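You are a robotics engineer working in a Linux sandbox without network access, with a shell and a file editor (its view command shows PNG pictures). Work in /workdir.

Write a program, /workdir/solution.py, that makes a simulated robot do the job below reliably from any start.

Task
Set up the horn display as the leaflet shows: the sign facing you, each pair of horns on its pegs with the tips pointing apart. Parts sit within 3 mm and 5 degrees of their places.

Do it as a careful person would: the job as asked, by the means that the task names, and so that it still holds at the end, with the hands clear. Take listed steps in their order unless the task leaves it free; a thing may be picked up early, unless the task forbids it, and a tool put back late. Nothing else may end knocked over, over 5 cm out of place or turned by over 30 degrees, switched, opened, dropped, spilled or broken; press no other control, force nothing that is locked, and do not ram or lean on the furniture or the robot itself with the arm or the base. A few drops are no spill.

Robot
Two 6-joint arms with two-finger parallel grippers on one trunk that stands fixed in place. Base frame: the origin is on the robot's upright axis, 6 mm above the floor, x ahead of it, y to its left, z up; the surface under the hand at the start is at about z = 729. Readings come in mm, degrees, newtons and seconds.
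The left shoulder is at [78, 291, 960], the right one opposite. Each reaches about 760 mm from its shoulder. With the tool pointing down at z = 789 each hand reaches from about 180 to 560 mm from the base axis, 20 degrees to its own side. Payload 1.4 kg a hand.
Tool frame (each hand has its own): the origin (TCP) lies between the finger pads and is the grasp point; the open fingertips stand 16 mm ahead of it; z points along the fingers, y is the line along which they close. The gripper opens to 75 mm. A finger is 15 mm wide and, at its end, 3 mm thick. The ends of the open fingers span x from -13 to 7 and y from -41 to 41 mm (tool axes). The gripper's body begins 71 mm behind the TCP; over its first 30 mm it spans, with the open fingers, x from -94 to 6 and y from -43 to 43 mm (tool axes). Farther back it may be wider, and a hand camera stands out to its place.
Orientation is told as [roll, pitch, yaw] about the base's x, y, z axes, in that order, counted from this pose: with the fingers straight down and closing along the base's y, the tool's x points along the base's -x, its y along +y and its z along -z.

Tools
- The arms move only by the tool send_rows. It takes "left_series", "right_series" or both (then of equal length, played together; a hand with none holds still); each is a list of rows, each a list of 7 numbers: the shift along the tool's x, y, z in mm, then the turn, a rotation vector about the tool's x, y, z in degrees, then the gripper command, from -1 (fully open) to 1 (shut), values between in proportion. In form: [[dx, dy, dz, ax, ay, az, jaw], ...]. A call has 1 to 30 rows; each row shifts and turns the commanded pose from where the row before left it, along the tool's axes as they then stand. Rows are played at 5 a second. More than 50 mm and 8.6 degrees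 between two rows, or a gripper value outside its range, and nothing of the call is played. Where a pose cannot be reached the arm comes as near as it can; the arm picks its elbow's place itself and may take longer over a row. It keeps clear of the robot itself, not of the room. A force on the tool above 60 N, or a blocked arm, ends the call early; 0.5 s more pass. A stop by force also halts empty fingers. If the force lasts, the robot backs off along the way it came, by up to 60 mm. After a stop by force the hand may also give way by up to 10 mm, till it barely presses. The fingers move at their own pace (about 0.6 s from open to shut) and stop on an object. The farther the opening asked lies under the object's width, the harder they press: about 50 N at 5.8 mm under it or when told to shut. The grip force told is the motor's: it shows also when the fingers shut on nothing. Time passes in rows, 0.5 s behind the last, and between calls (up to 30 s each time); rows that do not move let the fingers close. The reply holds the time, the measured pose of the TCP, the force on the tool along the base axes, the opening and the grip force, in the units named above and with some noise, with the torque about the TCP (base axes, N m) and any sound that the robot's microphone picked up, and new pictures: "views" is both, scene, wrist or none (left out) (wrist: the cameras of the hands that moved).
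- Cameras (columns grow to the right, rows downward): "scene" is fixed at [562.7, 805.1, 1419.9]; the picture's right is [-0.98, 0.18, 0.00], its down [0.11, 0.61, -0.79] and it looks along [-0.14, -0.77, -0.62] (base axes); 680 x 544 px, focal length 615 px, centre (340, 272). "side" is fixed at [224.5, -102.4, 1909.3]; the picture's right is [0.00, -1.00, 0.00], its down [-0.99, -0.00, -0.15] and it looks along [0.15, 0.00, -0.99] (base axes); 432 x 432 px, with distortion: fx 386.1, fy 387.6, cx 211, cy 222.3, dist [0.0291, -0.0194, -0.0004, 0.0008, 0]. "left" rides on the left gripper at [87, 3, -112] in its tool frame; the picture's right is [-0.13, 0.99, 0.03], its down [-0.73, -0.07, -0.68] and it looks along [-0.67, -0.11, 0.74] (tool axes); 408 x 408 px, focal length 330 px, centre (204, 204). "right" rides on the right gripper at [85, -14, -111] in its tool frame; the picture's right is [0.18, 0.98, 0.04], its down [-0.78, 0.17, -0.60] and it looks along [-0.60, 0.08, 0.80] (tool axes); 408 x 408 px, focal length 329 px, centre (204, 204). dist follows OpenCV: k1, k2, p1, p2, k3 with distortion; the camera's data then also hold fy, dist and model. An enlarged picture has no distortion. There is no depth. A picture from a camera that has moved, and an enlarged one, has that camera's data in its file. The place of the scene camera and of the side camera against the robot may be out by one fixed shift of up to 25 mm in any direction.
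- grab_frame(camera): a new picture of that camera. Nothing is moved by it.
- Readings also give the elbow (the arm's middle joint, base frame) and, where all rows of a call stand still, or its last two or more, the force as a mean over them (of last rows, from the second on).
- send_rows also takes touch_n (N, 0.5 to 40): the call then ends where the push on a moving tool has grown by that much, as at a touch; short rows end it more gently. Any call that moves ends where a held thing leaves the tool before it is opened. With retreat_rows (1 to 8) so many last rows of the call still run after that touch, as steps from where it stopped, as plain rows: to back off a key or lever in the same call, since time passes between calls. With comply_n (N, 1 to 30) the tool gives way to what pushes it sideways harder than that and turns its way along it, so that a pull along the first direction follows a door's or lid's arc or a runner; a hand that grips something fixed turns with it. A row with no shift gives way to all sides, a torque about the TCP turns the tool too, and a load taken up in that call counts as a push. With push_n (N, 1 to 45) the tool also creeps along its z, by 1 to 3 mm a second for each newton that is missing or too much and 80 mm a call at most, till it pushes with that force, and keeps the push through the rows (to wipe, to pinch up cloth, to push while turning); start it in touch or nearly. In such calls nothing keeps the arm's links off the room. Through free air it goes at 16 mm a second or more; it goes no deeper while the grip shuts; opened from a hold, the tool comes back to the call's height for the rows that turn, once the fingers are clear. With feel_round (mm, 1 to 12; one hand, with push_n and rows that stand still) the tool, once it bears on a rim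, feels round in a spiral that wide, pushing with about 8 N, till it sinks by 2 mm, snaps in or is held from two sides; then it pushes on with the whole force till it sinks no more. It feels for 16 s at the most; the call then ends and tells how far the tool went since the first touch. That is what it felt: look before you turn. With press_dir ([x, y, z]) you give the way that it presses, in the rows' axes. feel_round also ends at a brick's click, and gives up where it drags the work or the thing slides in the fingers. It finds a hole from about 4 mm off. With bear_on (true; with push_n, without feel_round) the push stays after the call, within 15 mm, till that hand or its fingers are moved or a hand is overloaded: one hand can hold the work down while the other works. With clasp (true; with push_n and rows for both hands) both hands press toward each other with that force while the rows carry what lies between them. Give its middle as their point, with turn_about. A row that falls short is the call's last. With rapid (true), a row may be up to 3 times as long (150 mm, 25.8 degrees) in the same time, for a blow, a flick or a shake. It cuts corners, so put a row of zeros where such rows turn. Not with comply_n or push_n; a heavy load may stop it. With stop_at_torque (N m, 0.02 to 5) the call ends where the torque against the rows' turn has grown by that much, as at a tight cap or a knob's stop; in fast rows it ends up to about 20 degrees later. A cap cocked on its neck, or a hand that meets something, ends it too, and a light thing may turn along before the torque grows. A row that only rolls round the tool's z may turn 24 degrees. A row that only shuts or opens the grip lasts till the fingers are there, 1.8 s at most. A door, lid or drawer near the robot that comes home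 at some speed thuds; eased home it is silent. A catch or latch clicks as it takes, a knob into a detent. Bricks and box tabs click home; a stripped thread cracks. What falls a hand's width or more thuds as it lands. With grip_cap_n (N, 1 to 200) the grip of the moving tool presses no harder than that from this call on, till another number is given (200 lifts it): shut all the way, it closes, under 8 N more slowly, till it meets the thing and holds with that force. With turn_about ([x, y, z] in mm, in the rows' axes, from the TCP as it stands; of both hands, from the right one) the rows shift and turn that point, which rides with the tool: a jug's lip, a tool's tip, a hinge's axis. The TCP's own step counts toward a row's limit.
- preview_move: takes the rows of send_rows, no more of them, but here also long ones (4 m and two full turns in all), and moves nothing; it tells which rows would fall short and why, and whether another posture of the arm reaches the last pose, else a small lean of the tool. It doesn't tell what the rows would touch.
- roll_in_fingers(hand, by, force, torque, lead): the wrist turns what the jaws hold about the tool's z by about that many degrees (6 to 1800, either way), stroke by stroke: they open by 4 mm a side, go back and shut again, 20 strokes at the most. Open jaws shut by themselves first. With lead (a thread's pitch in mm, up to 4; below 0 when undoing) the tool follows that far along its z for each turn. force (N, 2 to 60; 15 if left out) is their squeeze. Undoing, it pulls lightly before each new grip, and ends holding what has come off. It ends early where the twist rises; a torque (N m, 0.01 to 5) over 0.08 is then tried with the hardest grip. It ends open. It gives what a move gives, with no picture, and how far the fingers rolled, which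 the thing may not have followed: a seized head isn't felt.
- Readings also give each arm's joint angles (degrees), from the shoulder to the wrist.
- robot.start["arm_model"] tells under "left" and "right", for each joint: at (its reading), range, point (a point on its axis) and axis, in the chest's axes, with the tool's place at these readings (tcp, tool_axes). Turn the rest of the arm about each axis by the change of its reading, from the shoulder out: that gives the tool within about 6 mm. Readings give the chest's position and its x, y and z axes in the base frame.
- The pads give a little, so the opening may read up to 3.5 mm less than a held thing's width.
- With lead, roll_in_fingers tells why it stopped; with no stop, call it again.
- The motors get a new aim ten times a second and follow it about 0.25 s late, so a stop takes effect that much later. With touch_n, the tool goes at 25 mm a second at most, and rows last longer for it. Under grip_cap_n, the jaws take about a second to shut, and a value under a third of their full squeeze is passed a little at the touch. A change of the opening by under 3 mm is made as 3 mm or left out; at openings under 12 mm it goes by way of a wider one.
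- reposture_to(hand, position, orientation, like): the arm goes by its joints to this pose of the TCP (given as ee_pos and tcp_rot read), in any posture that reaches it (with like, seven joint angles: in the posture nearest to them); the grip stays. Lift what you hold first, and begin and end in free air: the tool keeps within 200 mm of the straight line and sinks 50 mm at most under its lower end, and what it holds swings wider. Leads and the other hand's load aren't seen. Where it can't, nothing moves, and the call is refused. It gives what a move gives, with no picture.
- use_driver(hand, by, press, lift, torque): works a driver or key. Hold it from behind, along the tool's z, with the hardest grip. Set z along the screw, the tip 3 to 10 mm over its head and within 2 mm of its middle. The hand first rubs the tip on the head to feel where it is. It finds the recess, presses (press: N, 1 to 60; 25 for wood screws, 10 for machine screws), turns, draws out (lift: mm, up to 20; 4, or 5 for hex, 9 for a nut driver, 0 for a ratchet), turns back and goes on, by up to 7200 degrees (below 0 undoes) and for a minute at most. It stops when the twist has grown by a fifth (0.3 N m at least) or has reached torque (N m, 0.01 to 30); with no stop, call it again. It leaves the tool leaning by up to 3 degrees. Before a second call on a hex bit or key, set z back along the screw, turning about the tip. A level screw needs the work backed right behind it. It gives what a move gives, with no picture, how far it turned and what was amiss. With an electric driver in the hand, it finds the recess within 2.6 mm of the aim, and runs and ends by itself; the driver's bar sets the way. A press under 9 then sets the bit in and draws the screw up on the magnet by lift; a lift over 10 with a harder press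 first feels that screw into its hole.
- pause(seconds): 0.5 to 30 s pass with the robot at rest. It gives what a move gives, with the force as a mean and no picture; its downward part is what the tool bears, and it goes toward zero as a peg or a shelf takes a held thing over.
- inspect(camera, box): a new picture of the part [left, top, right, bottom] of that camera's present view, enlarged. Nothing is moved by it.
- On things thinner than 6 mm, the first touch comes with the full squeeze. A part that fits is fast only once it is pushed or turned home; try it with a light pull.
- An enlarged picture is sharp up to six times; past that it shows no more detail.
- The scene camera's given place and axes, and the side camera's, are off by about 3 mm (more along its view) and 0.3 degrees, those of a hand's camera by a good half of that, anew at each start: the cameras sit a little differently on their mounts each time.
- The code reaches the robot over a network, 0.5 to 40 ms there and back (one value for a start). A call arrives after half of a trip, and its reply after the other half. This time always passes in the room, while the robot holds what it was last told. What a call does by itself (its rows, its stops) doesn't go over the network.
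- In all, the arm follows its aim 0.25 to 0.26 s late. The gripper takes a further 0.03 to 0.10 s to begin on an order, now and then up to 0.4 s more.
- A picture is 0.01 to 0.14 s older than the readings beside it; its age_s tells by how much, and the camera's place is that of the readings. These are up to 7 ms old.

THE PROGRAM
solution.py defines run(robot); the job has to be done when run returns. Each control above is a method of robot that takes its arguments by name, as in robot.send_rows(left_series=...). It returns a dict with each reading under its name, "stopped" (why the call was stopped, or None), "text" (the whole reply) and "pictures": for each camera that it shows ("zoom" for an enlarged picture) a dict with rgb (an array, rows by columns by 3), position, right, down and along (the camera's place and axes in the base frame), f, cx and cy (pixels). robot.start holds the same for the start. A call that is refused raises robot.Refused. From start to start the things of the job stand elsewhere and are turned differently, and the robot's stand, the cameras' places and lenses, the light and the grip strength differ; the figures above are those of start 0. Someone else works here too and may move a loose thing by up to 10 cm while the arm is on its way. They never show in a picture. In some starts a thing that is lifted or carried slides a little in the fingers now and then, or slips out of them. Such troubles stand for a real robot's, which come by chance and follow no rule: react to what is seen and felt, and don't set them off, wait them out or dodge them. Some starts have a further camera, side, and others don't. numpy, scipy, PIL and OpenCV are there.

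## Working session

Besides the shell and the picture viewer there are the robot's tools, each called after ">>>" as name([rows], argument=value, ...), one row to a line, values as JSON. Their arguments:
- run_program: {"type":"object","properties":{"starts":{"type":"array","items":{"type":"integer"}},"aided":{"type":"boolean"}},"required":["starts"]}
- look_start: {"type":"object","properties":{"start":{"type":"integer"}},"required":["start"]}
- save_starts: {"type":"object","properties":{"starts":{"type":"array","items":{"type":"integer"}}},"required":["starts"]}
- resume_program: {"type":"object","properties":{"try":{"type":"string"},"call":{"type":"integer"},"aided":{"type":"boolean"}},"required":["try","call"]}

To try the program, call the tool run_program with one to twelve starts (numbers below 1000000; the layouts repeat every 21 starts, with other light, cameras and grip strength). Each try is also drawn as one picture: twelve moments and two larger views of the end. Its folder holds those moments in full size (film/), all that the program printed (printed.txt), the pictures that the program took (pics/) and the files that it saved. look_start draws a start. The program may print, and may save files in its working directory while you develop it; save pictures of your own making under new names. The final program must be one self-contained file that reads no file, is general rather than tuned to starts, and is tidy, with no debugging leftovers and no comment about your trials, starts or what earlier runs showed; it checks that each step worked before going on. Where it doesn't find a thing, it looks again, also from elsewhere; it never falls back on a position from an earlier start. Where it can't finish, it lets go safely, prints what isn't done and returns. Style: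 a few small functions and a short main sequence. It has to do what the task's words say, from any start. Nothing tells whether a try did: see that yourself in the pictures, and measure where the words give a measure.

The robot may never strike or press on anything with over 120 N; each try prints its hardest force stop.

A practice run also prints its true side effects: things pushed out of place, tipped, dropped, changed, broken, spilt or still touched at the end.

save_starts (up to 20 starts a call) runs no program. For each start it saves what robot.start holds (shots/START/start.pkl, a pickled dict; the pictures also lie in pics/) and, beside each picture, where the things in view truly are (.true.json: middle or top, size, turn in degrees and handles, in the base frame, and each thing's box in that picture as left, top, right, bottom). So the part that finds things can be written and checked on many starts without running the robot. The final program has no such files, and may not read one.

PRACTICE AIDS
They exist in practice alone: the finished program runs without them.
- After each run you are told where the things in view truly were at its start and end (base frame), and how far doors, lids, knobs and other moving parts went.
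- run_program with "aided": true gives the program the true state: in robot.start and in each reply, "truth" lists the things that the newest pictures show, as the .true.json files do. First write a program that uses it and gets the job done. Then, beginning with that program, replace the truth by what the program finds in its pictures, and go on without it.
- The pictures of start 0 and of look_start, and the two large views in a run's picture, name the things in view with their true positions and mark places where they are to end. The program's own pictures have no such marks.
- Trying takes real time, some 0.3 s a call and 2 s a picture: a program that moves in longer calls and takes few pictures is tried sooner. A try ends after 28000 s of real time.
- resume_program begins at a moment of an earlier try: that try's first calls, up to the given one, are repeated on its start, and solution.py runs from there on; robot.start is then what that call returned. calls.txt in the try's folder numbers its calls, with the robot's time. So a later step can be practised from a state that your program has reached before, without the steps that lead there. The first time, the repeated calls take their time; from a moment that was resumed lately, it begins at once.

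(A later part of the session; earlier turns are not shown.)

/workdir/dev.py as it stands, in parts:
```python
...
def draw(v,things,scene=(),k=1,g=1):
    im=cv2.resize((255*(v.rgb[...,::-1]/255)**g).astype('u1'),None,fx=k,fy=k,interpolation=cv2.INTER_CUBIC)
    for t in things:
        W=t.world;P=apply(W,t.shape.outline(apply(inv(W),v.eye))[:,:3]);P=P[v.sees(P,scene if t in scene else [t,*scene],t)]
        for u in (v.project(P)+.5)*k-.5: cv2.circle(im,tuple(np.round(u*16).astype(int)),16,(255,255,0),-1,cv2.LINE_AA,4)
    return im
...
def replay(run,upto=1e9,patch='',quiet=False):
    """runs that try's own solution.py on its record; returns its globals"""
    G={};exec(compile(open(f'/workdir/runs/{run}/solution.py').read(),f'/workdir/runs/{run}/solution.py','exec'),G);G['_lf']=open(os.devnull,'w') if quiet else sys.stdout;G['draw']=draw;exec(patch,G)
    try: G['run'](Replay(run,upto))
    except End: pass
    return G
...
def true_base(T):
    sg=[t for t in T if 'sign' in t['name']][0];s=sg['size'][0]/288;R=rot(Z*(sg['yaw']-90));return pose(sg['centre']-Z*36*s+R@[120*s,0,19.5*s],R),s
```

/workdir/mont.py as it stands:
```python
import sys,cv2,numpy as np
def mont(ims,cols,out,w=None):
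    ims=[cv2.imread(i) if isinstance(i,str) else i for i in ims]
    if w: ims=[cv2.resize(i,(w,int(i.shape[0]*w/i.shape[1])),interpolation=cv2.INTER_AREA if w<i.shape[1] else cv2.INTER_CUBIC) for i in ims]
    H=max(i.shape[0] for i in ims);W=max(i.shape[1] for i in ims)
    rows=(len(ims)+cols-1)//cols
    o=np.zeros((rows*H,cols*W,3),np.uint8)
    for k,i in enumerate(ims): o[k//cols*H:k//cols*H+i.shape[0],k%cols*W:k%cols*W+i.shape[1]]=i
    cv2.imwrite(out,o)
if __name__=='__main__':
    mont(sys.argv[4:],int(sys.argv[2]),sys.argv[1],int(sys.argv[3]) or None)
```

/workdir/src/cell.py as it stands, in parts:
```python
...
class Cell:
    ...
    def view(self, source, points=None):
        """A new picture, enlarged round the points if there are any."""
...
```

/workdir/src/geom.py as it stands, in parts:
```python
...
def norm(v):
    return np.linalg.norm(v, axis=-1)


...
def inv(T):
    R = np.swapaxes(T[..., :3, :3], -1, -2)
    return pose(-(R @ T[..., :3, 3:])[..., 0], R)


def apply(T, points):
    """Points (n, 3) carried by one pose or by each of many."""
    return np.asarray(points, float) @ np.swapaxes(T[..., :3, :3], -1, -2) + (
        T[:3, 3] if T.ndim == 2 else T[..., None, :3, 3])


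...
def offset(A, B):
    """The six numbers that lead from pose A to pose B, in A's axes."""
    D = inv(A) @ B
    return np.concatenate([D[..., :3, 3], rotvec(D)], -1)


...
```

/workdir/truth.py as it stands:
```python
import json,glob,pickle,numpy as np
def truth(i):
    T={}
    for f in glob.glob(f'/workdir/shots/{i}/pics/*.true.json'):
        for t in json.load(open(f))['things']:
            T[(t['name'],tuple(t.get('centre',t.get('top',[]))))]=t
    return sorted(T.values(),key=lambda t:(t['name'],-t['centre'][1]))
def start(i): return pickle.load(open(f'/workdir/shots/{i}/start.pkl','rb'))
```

>>> run_program(starts=[0,7,12,13,14,16,18,6], aided=true)

```text
start 0: the program ran to its end; ended at 116 s after 101 calls; force stops 0; side effects: none; picture: runs/009_start0/film.png
truly, at the start (base frame, mm): stepped side middle [581.0, 58.0, 823.0], turned 83.0 degrees; peg shelf middle [382.0, 53.0, 759.0], turned -97.0 degrees; stepped side middle [529.0, -338.0, 823.0], turned 83.0 degrees; peg shelf middle [338.0, -283.0, 759.0], turned 83.0 degrees; stall sign middle [418.0, -123.0, 778.0], turned 83.0 degrees; black stall horn middle [613.0, 270.0, 774.0], turned 154.0 degrees; black stall horn middle [479.0, 203.0, 774.0], turned -156.0 degrees; red stall horn middle [625.0, 124.0, 774.0], turned -162.0 degrees; red stall horn middle [467.0, -536.0, 774.0], turned -13.0 degrees; gold stall horn middle [508.0, 369.0, 741.0], turned -162.0 degrees; gold stall horn middle [571.0, 123.0, 774.0], turned -146.0 degrees; green stall horn middle [532.0, -513.0, 774.0], turned 92.0 degrees; green stall horn middle [415.0, -316.0, 774.0], turned -17.0 degrees; white stall horn middle [358.0, -515.0, 774.0], turned 61.0 degrees; white stall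 horn middle [663.0, -549.0, 745.0], turned -96.0 degrees; blue stall horn middle [678.0, 232.0, 774.0], turned 124.0 degrees
truly, at the end (base frame, mm): stepped side middle [581.0, 58.0, 823.0], turned 83.0 degrees; peg shelf middle [382.0, 53.0, 759.0], turned -97.0 degrees; stepped side middle [529.0, -338.0, 823.0], turned 83.0 degrees; peg shelf middle [338.0, -283.0, 759.0], turned 83.0 degrees; stall sign middle [418.0, -123.0, 778.0], turned 83.0 degrees; black stall horn middle [613.0, 270.0, 774.0], turned 154.0 degrees; black stall horn middle [479.0, 203.0, 774.0], turned -156.0 degrees; red stall horn middle [625.0, 124.0, 774.0], turned -162.0 degrees; red stall horn middle [467.0, -536.0, 774.0], turned -13.0 degrees; gold stall horn middle [508.0, 369.0, 741.0], turned -162.0 degrees; gold stall horn middle [571.0, 123.0, 774.0], turned -146.0 degrees; green stall horn middle [532.0, -513.0, 774.0], turned 92.0 degrees; green stall horn middle [415.0, -316.0, 774.0], turned -17.0 degrees; white stall horn middle [358.0, -515.0, 774.0], turned 61.0 degrees; white stall horn middle [663.0, -549.0, 745.0], turned -96.0 degrees; blue stall horn middle [678.0, 232.0, 774.0], turned 124.0 degrees
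calls 101 real 88 cpu 5 MB 144

start 7: the program ran to its end; ended at 111 s after 101 calls; force stops 0; side effects: none; picture: runs/009_start7/film.png
truly, at the start (base frame, mm): stepped side middle [481.0, 327.0, 830.0], turned 101.0 degrees; peg shelf middle [288.0, 263.0, 768.0], turned 104.0 degrees; stepped side middle [554.0, -50.0, 830.0], turned -79.0 degrees; peg shelf middle [355.0, -65.0, 768.0], turned 104.0 degrees; stall sign middle [387.0, 113.0, 787.0], turned 101.0 degrees; black stall horn middle [559.0, 399.0, 783.0], turned -56.0 degrees; black stall horn middle [655.0, -121.0, 783.0], turned -22.0 degrees; gold stall horn middle [368.0, 416.0, 783.0], turned -27.0 degrees; gold stall horn middle [539.0, -106.0, 783.0], turned -109.0 degrees; red stall horn middle [356.0, 482.0, 783.0], turned 172.0 degrees; red stall horn middle [273.0, 440.0, 783.0], turned -21.0 degrees; green stall horn middle [450.0, 504.0, 783.0], turned -145.0 degrees; green stall horn middle [353.0, 286.0, 783.0], turned 105.0 degrees; white stall horn middle [674.0, -274.0, 773.0], turned 167.0 degrees; white stall horn middle [486.0, -296.0, 773.0], turned 110.0 degrees; blue stall horn middle [640.0, -184.0, 783.0], turned 106.0 degrees
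truly, at the end (base frame, mm): stepped side middle [481.0, 327.0, 830.0], turned 101.0 degrees; peg shelf middle [288.0, 263.0, 768.0], turned 104.0 degrees; stepped side middle [554.0, -50.0, 830.0], turned -79.0 degrees; peg shelf middle [355.0, -65.0, 768.0], turned 104.0 degrees; stall sign middle [387.0, 113.0, 787.0], turned 101.0 degrees; black stall horn middle [559.0, 399.0, 783.0], turned -56.0 degrees; black stall horn middle [655.0, -121.0, 783.0], turned -22.0 degrees; gold stall horn middle [368.0, 416.0, 783.0], turned -27.0 degrees; gold stall horn middle [539.0, -106.0, 783.0], turned -109.0 degrees; red stall horn middle [356.0, 482.0, 783.0], turned 172.0 degrees; red stall horn middle [273.0, 440.0, 783.0], turned -21.0 degrees; green stall horn middle [450.0, 504.0, 783.0], turned -145.0 degrees; green stall horn middle [353.0, 286.0, 783.0], turned 105.0 degrees; white stall horn middle [674.0, -274.0, 773.0], turned 167.0 degrees; white stall horn middle [486.0, -296.0, 773.0], turned 110.0 degrees; blue stall horn middle [640.0, -184.0, 783.0], turned 106.0 degrees
calls 101 real 87 cpu 5 MB 144

start 12: the program ran to its end; ended at 116 s after 101 calls; force stops 0; side effects: none; picture: runs/009_start12/film.png
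truly, at the start (base frame, mm): stepped side middle [547.0, 109.0, 824.0], turned 77.0 degrees; peg shelf middle [356.0, 124.0, 762.0], turned 77.0 degrees; stepped side middle [459.0, -267.0, 824.0], turned 77.0 degrees; peg shelf middle [281.0, -195.0, 762.0], turned 77.0 degrees; stall sign middle [373.0, -49.0, 780.0], turned 77.0 degrees; black stall horn middle [425.0, 335.0, 777.0], turned 58.0 degrees; black stall horn middle [607.0, -398.0, 745.0], turned -176.0 degrees; gold stall horn middle [540.0, 352.0, 766.0], turned 0.0 degrees; gold stall horn middle [287.0, -552.0, 745.0], turned 68.0 degrees; blue stall horn middle [400.0, -376.0, 777.0], turned 42.0 degrees; blue stall horn middle [441.0, 140.0, 777.0], turned -92.0 degrees; green stall horn middle [663.0, 234.0, 777.0], turned -101.0 degrees; green stall horn middle [218.0, -370.0, 777.0], turned -59.0 degrees; white stall horn middle [446.0, -505.0, 766.0], turned 164.0 degrees; white stall horn middle [246.0, -461.0, 766.0], turned 123.0 degrees; red stall horn middle [552.0, 157.0, 777.0], turned -176.0 degrees
truly, at the end (base frame, mm): stepped side middle [547.0, 109.0, 824.0], turned 77.0 degrees; peg shelf middle [356.0, 124.0, 762.0], turned 77.0 degrees; stepped side middle [459.0, -267.0, 824.0], turned 77.0 degrees; peg shelf middle [281.0, -195.0, 762.0], turned 77.0 degrees; stall sign middle [373.0, -49.0, 780.0], turned 77.0 degrees; black stall horn middle [425.0, 335.0, 777.0], turned 58.0 degrees; black stall horn middle [607.0, -398.0, 745.0], turned -176.0 degrees; gold stall horn middle [540.0, 352.0, 766.0], turned 0.0 degrees; gold stall horn middle [287.0, -552.0, 745.0], turned 68.0 degrees; blue stall horn middle [400.0, -376.0, 777.0], turned 42.0 degrees; blue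 stall horn middle [441.0, 140.0, 777.0], turned -92.0 degrees; green stall horn middle [663.0, 234.0, 777.0], turned -101.0 degrees; green stall horn middle [218.0, -370.0, 777.0], turned -59.0 degrees; white stall horn middle [446.0, -505.0, 766.0], turned 164.0 degrees; white stall horn middle [246.0, -461.0, 766.0], turned 123.0 degrees; red stall horn middle [552.0, 157.0, 777.0], turned -176.0 degrees
calls 101 real 89 cpu 5 MB 144

start 13: the program ran to its end; ended at 131 s after 101 calls; force stops 0; side effects: none; picture: runs/009_start13/film.png
truly, at the start (base frame, mm): stepped side middle [480.0, 92.0, 826.0], turned 87.0 degrees; peg shelf middle [296.0, 73.0, 767.0], turned 87.0 degrees; stepped side middle [463.0, -279.0, 826.0], turned 87.0 degrees; peg shelf middle [294.0, -240.0, 767.0], turned 88.0 degrees; stall sign middle [343.0, -88.0, 784.0], turned 87.0 degrees; black stall horn middle [533.0, 332.0, 771.0], turned -126.0 degrees; black stall horn middle [484.0, 218.0, 781.0], turned -133.0 degrees; blue stall horn middle [376.0, 130.0, 781.0], turned -91.0 degrees; blue stall horn middle [378.0, -369.0, 781.0], turned 48.0 degrees; red stall horn middle [435.0, -449.0, 781.0], turned -175.0 degrees; red stall horn middle [442.0, -323.0, 781.0], turned -178.0 degrees; green stall horn middle [291.0, 375.0, 750.0], turned 145.0 degrees; green stall horn middle [569.0, 183.0, 781.0], turned 103.0 degrees; white stall horn middle [282.0, -493.0, 771.0], turned -78.0 degrees; white stall horn middle [552.0, -573.0, 750.0], turned 113.0 degrees; gold stall horn middle [398.0, 381.0, 750.0], turned 96.0 degrees
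truly, at the end (base frame, mm): stepped side middle [480.0, 92.0, 826.0], turned 87.0 degrees; peg shelf middle [296.0, 73.0, 767.0], turned 87.0 degrees; stepped side middle [463.0, -279.0, 826.0], turned 87.0 degrees; peg shelf middle [294.0, -240.0, 767.0], turned 88.0 degrees; stall sign middle [343.0, -88.0, 784.0], turned 87.0 degrees; black stall horn middle [533.0, 332.0, 771.0], turned -126.0 degrees; black stall horn middle [484.0, 218.0, 781.0], turned -133.0 degrees; blue stall horn middle [376.0, 130.0, 781.0], turned -91.0 degrees; blue stall horn middle [378.0, -369.0, 781.0], turned 48.0 degrees; red stall horn middle [435.0, -449.0, 781.0], turned -175.0 degrees; red stall horn middle [442.0, -323.0, 781.0], turned -178.0 degrees; green stall horn middle [291.0, 375.0, 750.0], turned 145.0 degrees; green stall horn middle [569.0, 183.0, 781.0], turned 103.0 degrees; white stall horn middle [282.0, -493.0, 771.0], turned -78.0 degrees; white stall horn middle [552.0, -573.0, 750.0], turned 113.0 degrees; gold stall horn middle [398.0, 381.0, 750.0], turned 96.0 degrees
calls 101 real 96 cpu 5 MB 144

start 14: the program ran to its end; ended at 115 s after 102 calls; force stops 0; side effects: none; picture: runs/009_start14/film.png
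truly, at the start (base frame, mm): stepped side middle [550.0, 170.0, 823.0], turned 90.0 degrees; peg shelf middle [345.0, 155.0, 759.0], turned 93.0 degrees; stepped side middle [568.0, -199.0, 823.0], turned 92.0 degrees; peg shelf middle [357.0, -168.0, 759.0], turned 98.0 degrees; stall sign middle [422.0, -5.0, 778.0], turned 92.0 degrees; black stall horn middle [702.0, 395.0, 741.0], turned 115.0 degrees; black stall horn middle [346.0, 374.0, 774.0], turned -41.0 degrees; gold stall horn middle [387.0, -385.0, 774.0], turned -87.0 degrees; gold stall horn middle [497.0, -407.0, 774.0], turned 64.0 degrees; red stall horn middle [561.0, 253.0, 774.0], turned 171.0 degrees; red stall horn middle [484.0, 390.0, 774.0], turned 72.0 degrees; green stall horn middle [521.0, -361.0, 774.0], turned -140.0 degrees; green stall horn middle [588.0, -313.0, 774.0], turned 134.0 degrees; white stall horn middle [612.0, 361.0, 774.0], turned -75.0 degrees; white stall horn middle [452.0, -238.0, 774.0], turned 84.0 degrees; blue stall horn middle [747.0, -391.0, 741.0], turned 119.0 degrees
truly, at the end (base frame, mm): stepped side middle [550.0, 170.0, 823.0], turned 90.0 degrees; peg shelf middle [345.0, 155.0, 759.0], turned 93.0 degrees; stepped side middle [568.0, -199.0, 823.0], turned 92.0 degrees; peg shelf middle [357.0, -168.0, 759.0], turned 98.0 degrees; stall sign middle [422.0, -5.0, 778.0], turned 92.0 degrees; black stall horn middle [702.0, 395.0, 741.0], turned 115.0 degrees; black stall horn middle [346.0, 374.0, 774.0], turned -41.0 degrees; gold stall horn middle [387.0, -385.0, 774.0], turned -87.0 degrees; gold stall horn middle [497.0, -407.0, 774.0], turned 64.0 degrees; red stall horn middle [561.0, 253.0, 774.0], turned 171.0 degrees; red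 stall horn middle [484.0, 390.0, 774.0], turned 72.0 degrees; green stall horn middle [521.0, -361.0, 774.0], turned -140.0 degrees; green stall horn middle [588.0, -313.0, 774.0], turned 134.0 degrees; white stall horn middle [612.0, 361.0, 774.0], turned -75.0 degrees; white stall horn middle [452.0, -238.0, 774.0], turned 84.0 degrees; blue stall horn middle [747.0, -391.0, 741.0], turned 119.0 degrees
calls 102 real 89 cpu 5 MB 145

start 16: the program ran to its end; ended at 128 s after 100 calls; force stops 0; side effects: none; picture: runs/009_start16/film.png
truly, at the start (base frame, mm): stepped side middle [452.0, 164.0, 817.0], turned 101.0 degrees; peg shelf middle [262.0, 139.0, 754.0], turned 95.0 degrees; stepped side middle [484.0, -204.0, 817.0], turned 95.0 degrees; peg shelf middle [290.0, -192.0, 754.0], turned 95.0 degrees; stall sign middle [333.0, -21.0, 773.0], turned 95.0 degrees; black stall horn middle [517.0, 427.0, 758.0], turned -158.0 degrees; black stall horn middle [567.0, -380.0, 769.0], turned 136.0 degrees; blue stall horn middle [246.0, 352.0, 769.0], turned 104.0 degrees; blue stall horn middle [375.0, 379.0, 769.0], turned -156.0 degrees; red stall horn middle [580.0, -280.0, 769.0], turned 109.0 degrees; red stall horn middle [409.0, -378.0, 769.0], turned 60.0 degrees; green stall horn middle [477.0, -254.0, 769.0], turned 163.0 degrees; green stall horn middle [300.0, -412.0, 769.0], turned 31.0 degrees; white stall horn middle [388.0, -416.0, 769.0], turned 23.0 degrees; white stall horn middle [451.0, 326.0, 769.0], turned -106.0 degrees; gold stall horn middle [614.0, 351.0, 737.0], turned 73.0 degrees
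truly, at the end (base frame, mm): stepped side middle [452.0, 164.0, 817.0], turned 101.0 degrees; peg shelf middle [262.0, 139.0, 754.0], turned 95.0 degrees; stepped side middle [484.0, -204.0, 817.0], turned 95.0 degrees; peg shelf middle [290.0, -192.0, 754.0], turned 95.0 degrees; stall sign middle [333.0, -21.0, 773.0], turned 95.0 degrees; black stall horn middle [517.0, 427.0, 758.0], turned -158.0 degrees; black stall horn middle [567.0, -380.0, 769.0], turned 136.0 degrees; blue stall horn middle [246.0, 352.0, 769.0], turned 104.0 degrees; blue stall horn middle [375.0, 379.0, 769.0], turned -156.0 degrees; red stall horn middle [580.0, -280.0, 769.0], turned 109.0 degrees; red stall horn middle [409.0, -378.0, 769.0], turned 60.0 degrees; green stall horn middle [477.0, -254.0, 769.0], turned 163.0 degrees; green stall horn middle [300.0, -412.0, 769.0], turned 31.0 degrees; white stall horn middle [388.0, -416.0, 769.0], turned 23.0 degrees; white stall horn middle [451.0, 326.0, 769.0], turned -106.0 degrees; gold stall horn middle [614.0, 351.0, 737.0], turned 73.0 degrees
calls 100 real 96 cpu 5 MB 145

start 18: the program ran to its end; ended at 114 s after 101 calls; force stops 0; side effects: none; picture: runs/009_start18/film.png
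truly, at the start (base frame, mm): stepped side middle [518.0, 206.0, 827.0], turned 93.0 degrees; peg shelf middle [329.0, 187.0, 766.0], turned 92.0 degrees; stepped side middle [531.0, -160.0, 827.0], turned 92.0 degrees; peg shelf middle [328.0, -138.0, 766.0], turned 92.0 degrees; stall sign middle [391.0, 26.0, 784.0], turned 92.0 degrees; black stall horn middle [408.0, 324.0, 780.0], turned -107.0 degrees; black stall horn middle [513.0, -244.0, 780.0], turned 37.0 degrees; gold stall horn middle [335.0, 405.0, 780.0], turned -39.0 degrees; gold stall horn middle [419.0, -368.0, 780.0], turned -170.0 degrees; blue stall horn middle [565.0, 405.0, 780.0], turned 17.0 degrees; blue stall horn middle [439.0, -313.0, 780.0], turned -84.0 degrees; green stall horn middle [571.0, 301.0, 780.0], turned 63.0 degrees; green stall horn middle [517.0, 406.0, 780.0], turned 51.0 degrees; white stall horn middle [399.0, -169.0, 780.0], turned 73.0 degrees; white stall horn middle [547.0, -354.0, 780.0], turned -3.0 degrees; red stall horn middle [608.0, -237.0, 780.0], turned -3.0 degrees
truly, at the end (base frame, mm): stepped side middle [518.0, 206.0, 827.0], turned 93.0 degrees; peg shelf middle [329.0, 187.0, 766.0], turned 92.0 degrees; stepped side middle [531.0, -160.0, 827.0], turned 92.0 degrees; peg shelf middle [328.0, -138.0, 766.0], turned 92.0 degrees; stall sign middle [391.0, 26.0, 784.0], turned 92.0 degrees; black stall horn middle [408.0, 324.0, 780.0], turned -107.0 degrees; black stall horn middle [513.0, -244.0, 780.0], turned 37.0 degrees; gold stall horn middle [335.0, 405.0, 780.0], turned -39.0 degrees; gold stall horn middle [419.0, -368.0, 780.0], turned -170.0 degrees; blue stall horn middle [565.0, 405.0, 780.0], turned 17.0 degrees; blue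 stall horn middle [439.0, -313.0, 780.0], turned -84.0 degrees; green stall horn middle [571.0, 301.0, 780.0], turned 63.0 degrees; green stall horn middle [517.0, 406.0, 780.0], turned 51.0 degrees; white stall horn middle [399.0, -169.0, 780.0], turned 73.0 degrees; white stall horn middle [547.0, -354.0, 780.0], turned -3.0 degrees; red stall horn middle [608.0, -237.0, 780.0], turned -3.0 degrees
calls 101 real 88 cpu 5 MB 144

start 6: the program ran to its end; ended at 111 s after 100 calls; force stops 0; side effects: none; picture: runs/009_start6/film.png
truly, at the start (base frame, mm): stepped side middle [601.0, 68.0, 833.0], turned 80.0 degrees; peg shelf middle [389.0, 65.0, 771.0], turned 78.0 degrees; stepped side middle [534.0, -316.0, 833.0], turned 80.0 degrees; peg shelf middle [342.0, -243.0, 771.0], turned 80.0 degrees; stall sign middle [434.0, -101.0, 789.0], turned 80.0 degrees; black stall horn middle [551.0, 213.0, 786.0], turned -56.0 degrees; black stall horn middle [516.0, -509.0, 786.0], turned 65.0 degrees; blue stall horn middle [469.0, -370.0, 786.0], turned 157.0 degrees; blue stall horn middle [637.0, 231.0, 786.0], turned -144.0 degrees; red stall horn middle [667.0, 118.0, 786.0], turned -174.0 degrees; red stall horn middle [705.0, 255.0, 786.0], turned 152.0 degrees; green stall horn middle [323.0, -456.0, 786.0], turned 135.0 degrees; green stall horn middle [470.0, 384.0, 753.0], turned 141.0 degrees; white stall horn middle [578.0, -431.0, 786.0], turned -152.0 degrees; white stall horn middle [393.0, -328.0, 786.0], turned 39.0 degrees; gold stall horn middle [441.0, 273.0, 786.0], turned 14.0 degrees
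truly, at the end (base frame, mm): stepped side middle [601.0, 68.0, 833.0], turned 80.0 degrees; peg shelf middle [389.0, 65.0, 771.0], turned 78.0 degrees; stepped side middle [534.0, -316.0, 833.0], turned 80.0 degrees; peg shelf middle [342.0, -243.0, 771.0], turned 80.0 degrees; stall sign middle [434.0, -101.0, 789.0], turned 80.0 degrees; black stall horn middle [551.0, 213.0, 786.0], turned -56.0 degrees; black stall horn middle [516.0, -509.0, 786.0], turned 65.0 degrees; blue stall horn middle [469.0, -370.0, 786.0], turned 157.0 degrees; blue stall horn middle [637.0, 231.0, 786.0], turned -144.0 degrees; red stall horn middle [667.0, 118.0, 786.0], turned -174.0 degrees; red stall horn middle [705.0, 255.0, 786.0], turned 152.0 degrees; green stall horn middle [323.0, -456.0, 786.0], turned 135.0 degrees; green stall horn middle [470.0, 384.0, 753.0], turned 141.0 degrees; white stall horn middle [578.0, -431.0, 786.0], turned -152.0 degrees; white stall horn middle [393.0, -328.0, 786.0], turned 39.0 degrees; gold stall horn middle [441.0, 273.0, 786.0], turned 14.0 degrees
calls 100 real 89 cpu 5 MB 144
```

```bash
cd /workdir && cat > t1.py <<'E'
from dev import *
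for i in (0,7,12,13,14,16,18,6):
    G=replay(f'009_start{i}',quiet=True);c=G['cell'];T=c.robot.start['truth'];B,s=true_base(T)
    res=[]
    for S in G['S']:
        if S.landmarks is not None:
            seen=apply(inv(S.view.camera.world)@c.base.T,S.landmarks*c.scale);res.append(np.sqrt((norm(seen-S.rays*norm(seen)[:,None])**2).mean()))
        else: res.append(-1)
    print(i,'len %.1f/%.0f'%(c.scale*288,s*288),offset(B,c.base.T)[[0,1,2,5]],np.array(res))
    if i in(0,7): print(c.arms[0].flaws.ravel(),c.arms[1].flaws.ravel())
    if i==0: mont([draw(s.view,[c.base]) for s in G['S'][:8]+G['SV'][:13]],7,'tmp/b.jpg',280)
E
python t1.py
```

```text
calls 101 real 4 cpu 4 MB 145
0 len 295.6/299 [ 1.2 15.8  3.1  1.7] [0.3 0.3 1.1 0.4 1.9 0.6 0.5 0.3 0.4 0.4 0.3 0.3 0.3 0.3 0.5 1.6]
[ 0.7  0.6 -0.1  4.1  1.9 -0.7 -0.  -0.   0.  -0.   0.4 -0.  -2.9  1.8  4.2  0.   0.2 -0.   0.9  1.6 -0.4  0.2 -0.6  0. ] [ 1.9  0.3 -0.2 -1.5  0.8  1.1 -0.   0.   0.   0.2 -0.2  0.  -2.6  0.9  0.1  0.2 -0.  -0.   0.3 -1.3  0.3 -0.1 -0.4  0. ]
calls 101 real 4 cpu 8 MB 179
7 len 288.4/288 [ 6.2  5.6 -2.   0.7] [0.4 2.1 0.6 0.5 0.9 0.8 0.6 0.7 0.2 0.6 0.4 0.7 1.5 0.5 1.6 0.2]
[ 0.9 -0.1 -1.   1.4 -0.6  1.5  0.   0.   0.1  0.2  1.1 -0.  -1.3 -0.3  4.7  0.1  0.1 -0.   1.4  1.4 -0.5  0.1 -0.1  0. ] [ 0.2  1.6 -0.5 -0.8  0.5 -1.6 -0.  -0.   0.1 -0.1  0.9 -0.  -0.6  2.1 -0.2  0.2 -0.   0.  -0.2 -1.1  0.6 -0.1 -0.8  0. ]
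calls 101 real 4 cpu 12 MB 208
12 len 289.8/289 [ 8.7  7.2 -1.8  0.5] [0.8 0.3 0.5 1.2 1.5 0.1 0.4 1.1 0.4 0.3 0.4 0.1 0.3 0.5 0.4 0.2]
calls 101 real 4 cpu 16 MB 238
13 len 279.0/279 [16.4  2.1 -0.4  0.7] [0.6 0.7 0.6 0.3 0.3 2.9 0.8 0.3 0.8 0.2 0.5 0.7 0.6 1.1 0.2 0.8]
calls 102 real 4 cpu 20 MB 268
14 len 298.9/298 [14.9 -1.6 -1.6  0.2] [2.  0.4 0.7 0.3 2.7 0.4 1.5 0.6 0.4 0.5 0.4 0.1 0.3 0.5 0.2 2.1 2.1]
calls 100 real 4 cpu 24 MB 298
16 len 293.0/293 [13.6  7.9  1.9  0.8] [0.3 0.6 0.4 0.3 0.2 1.2 1.5 0.3 0.5 0.4 0.3 2.  1.1 0.4 0.7 0.2]
calls 101 real 4 cpu 28 MB 328
18 len 286.4/287 [ 3.  -8.2  4.  -1. ] [0.4 0.1 0.5 2.4 0.7 0.3 0.9 1.2 0.5 0.8 0.2 0.6 1.2 0.8 2.  1.1]
calls 100 real 4 cpu 32 MB 357
6 len 292.0/293 [-0.4 -8.7  5.3 -1.1] [0.9 0.7 0.9 2.6 3.3 0.7 1.7 0.5 0.5 0.6 1.4 0.5 0.4 1.9 0.4 1.6]
```

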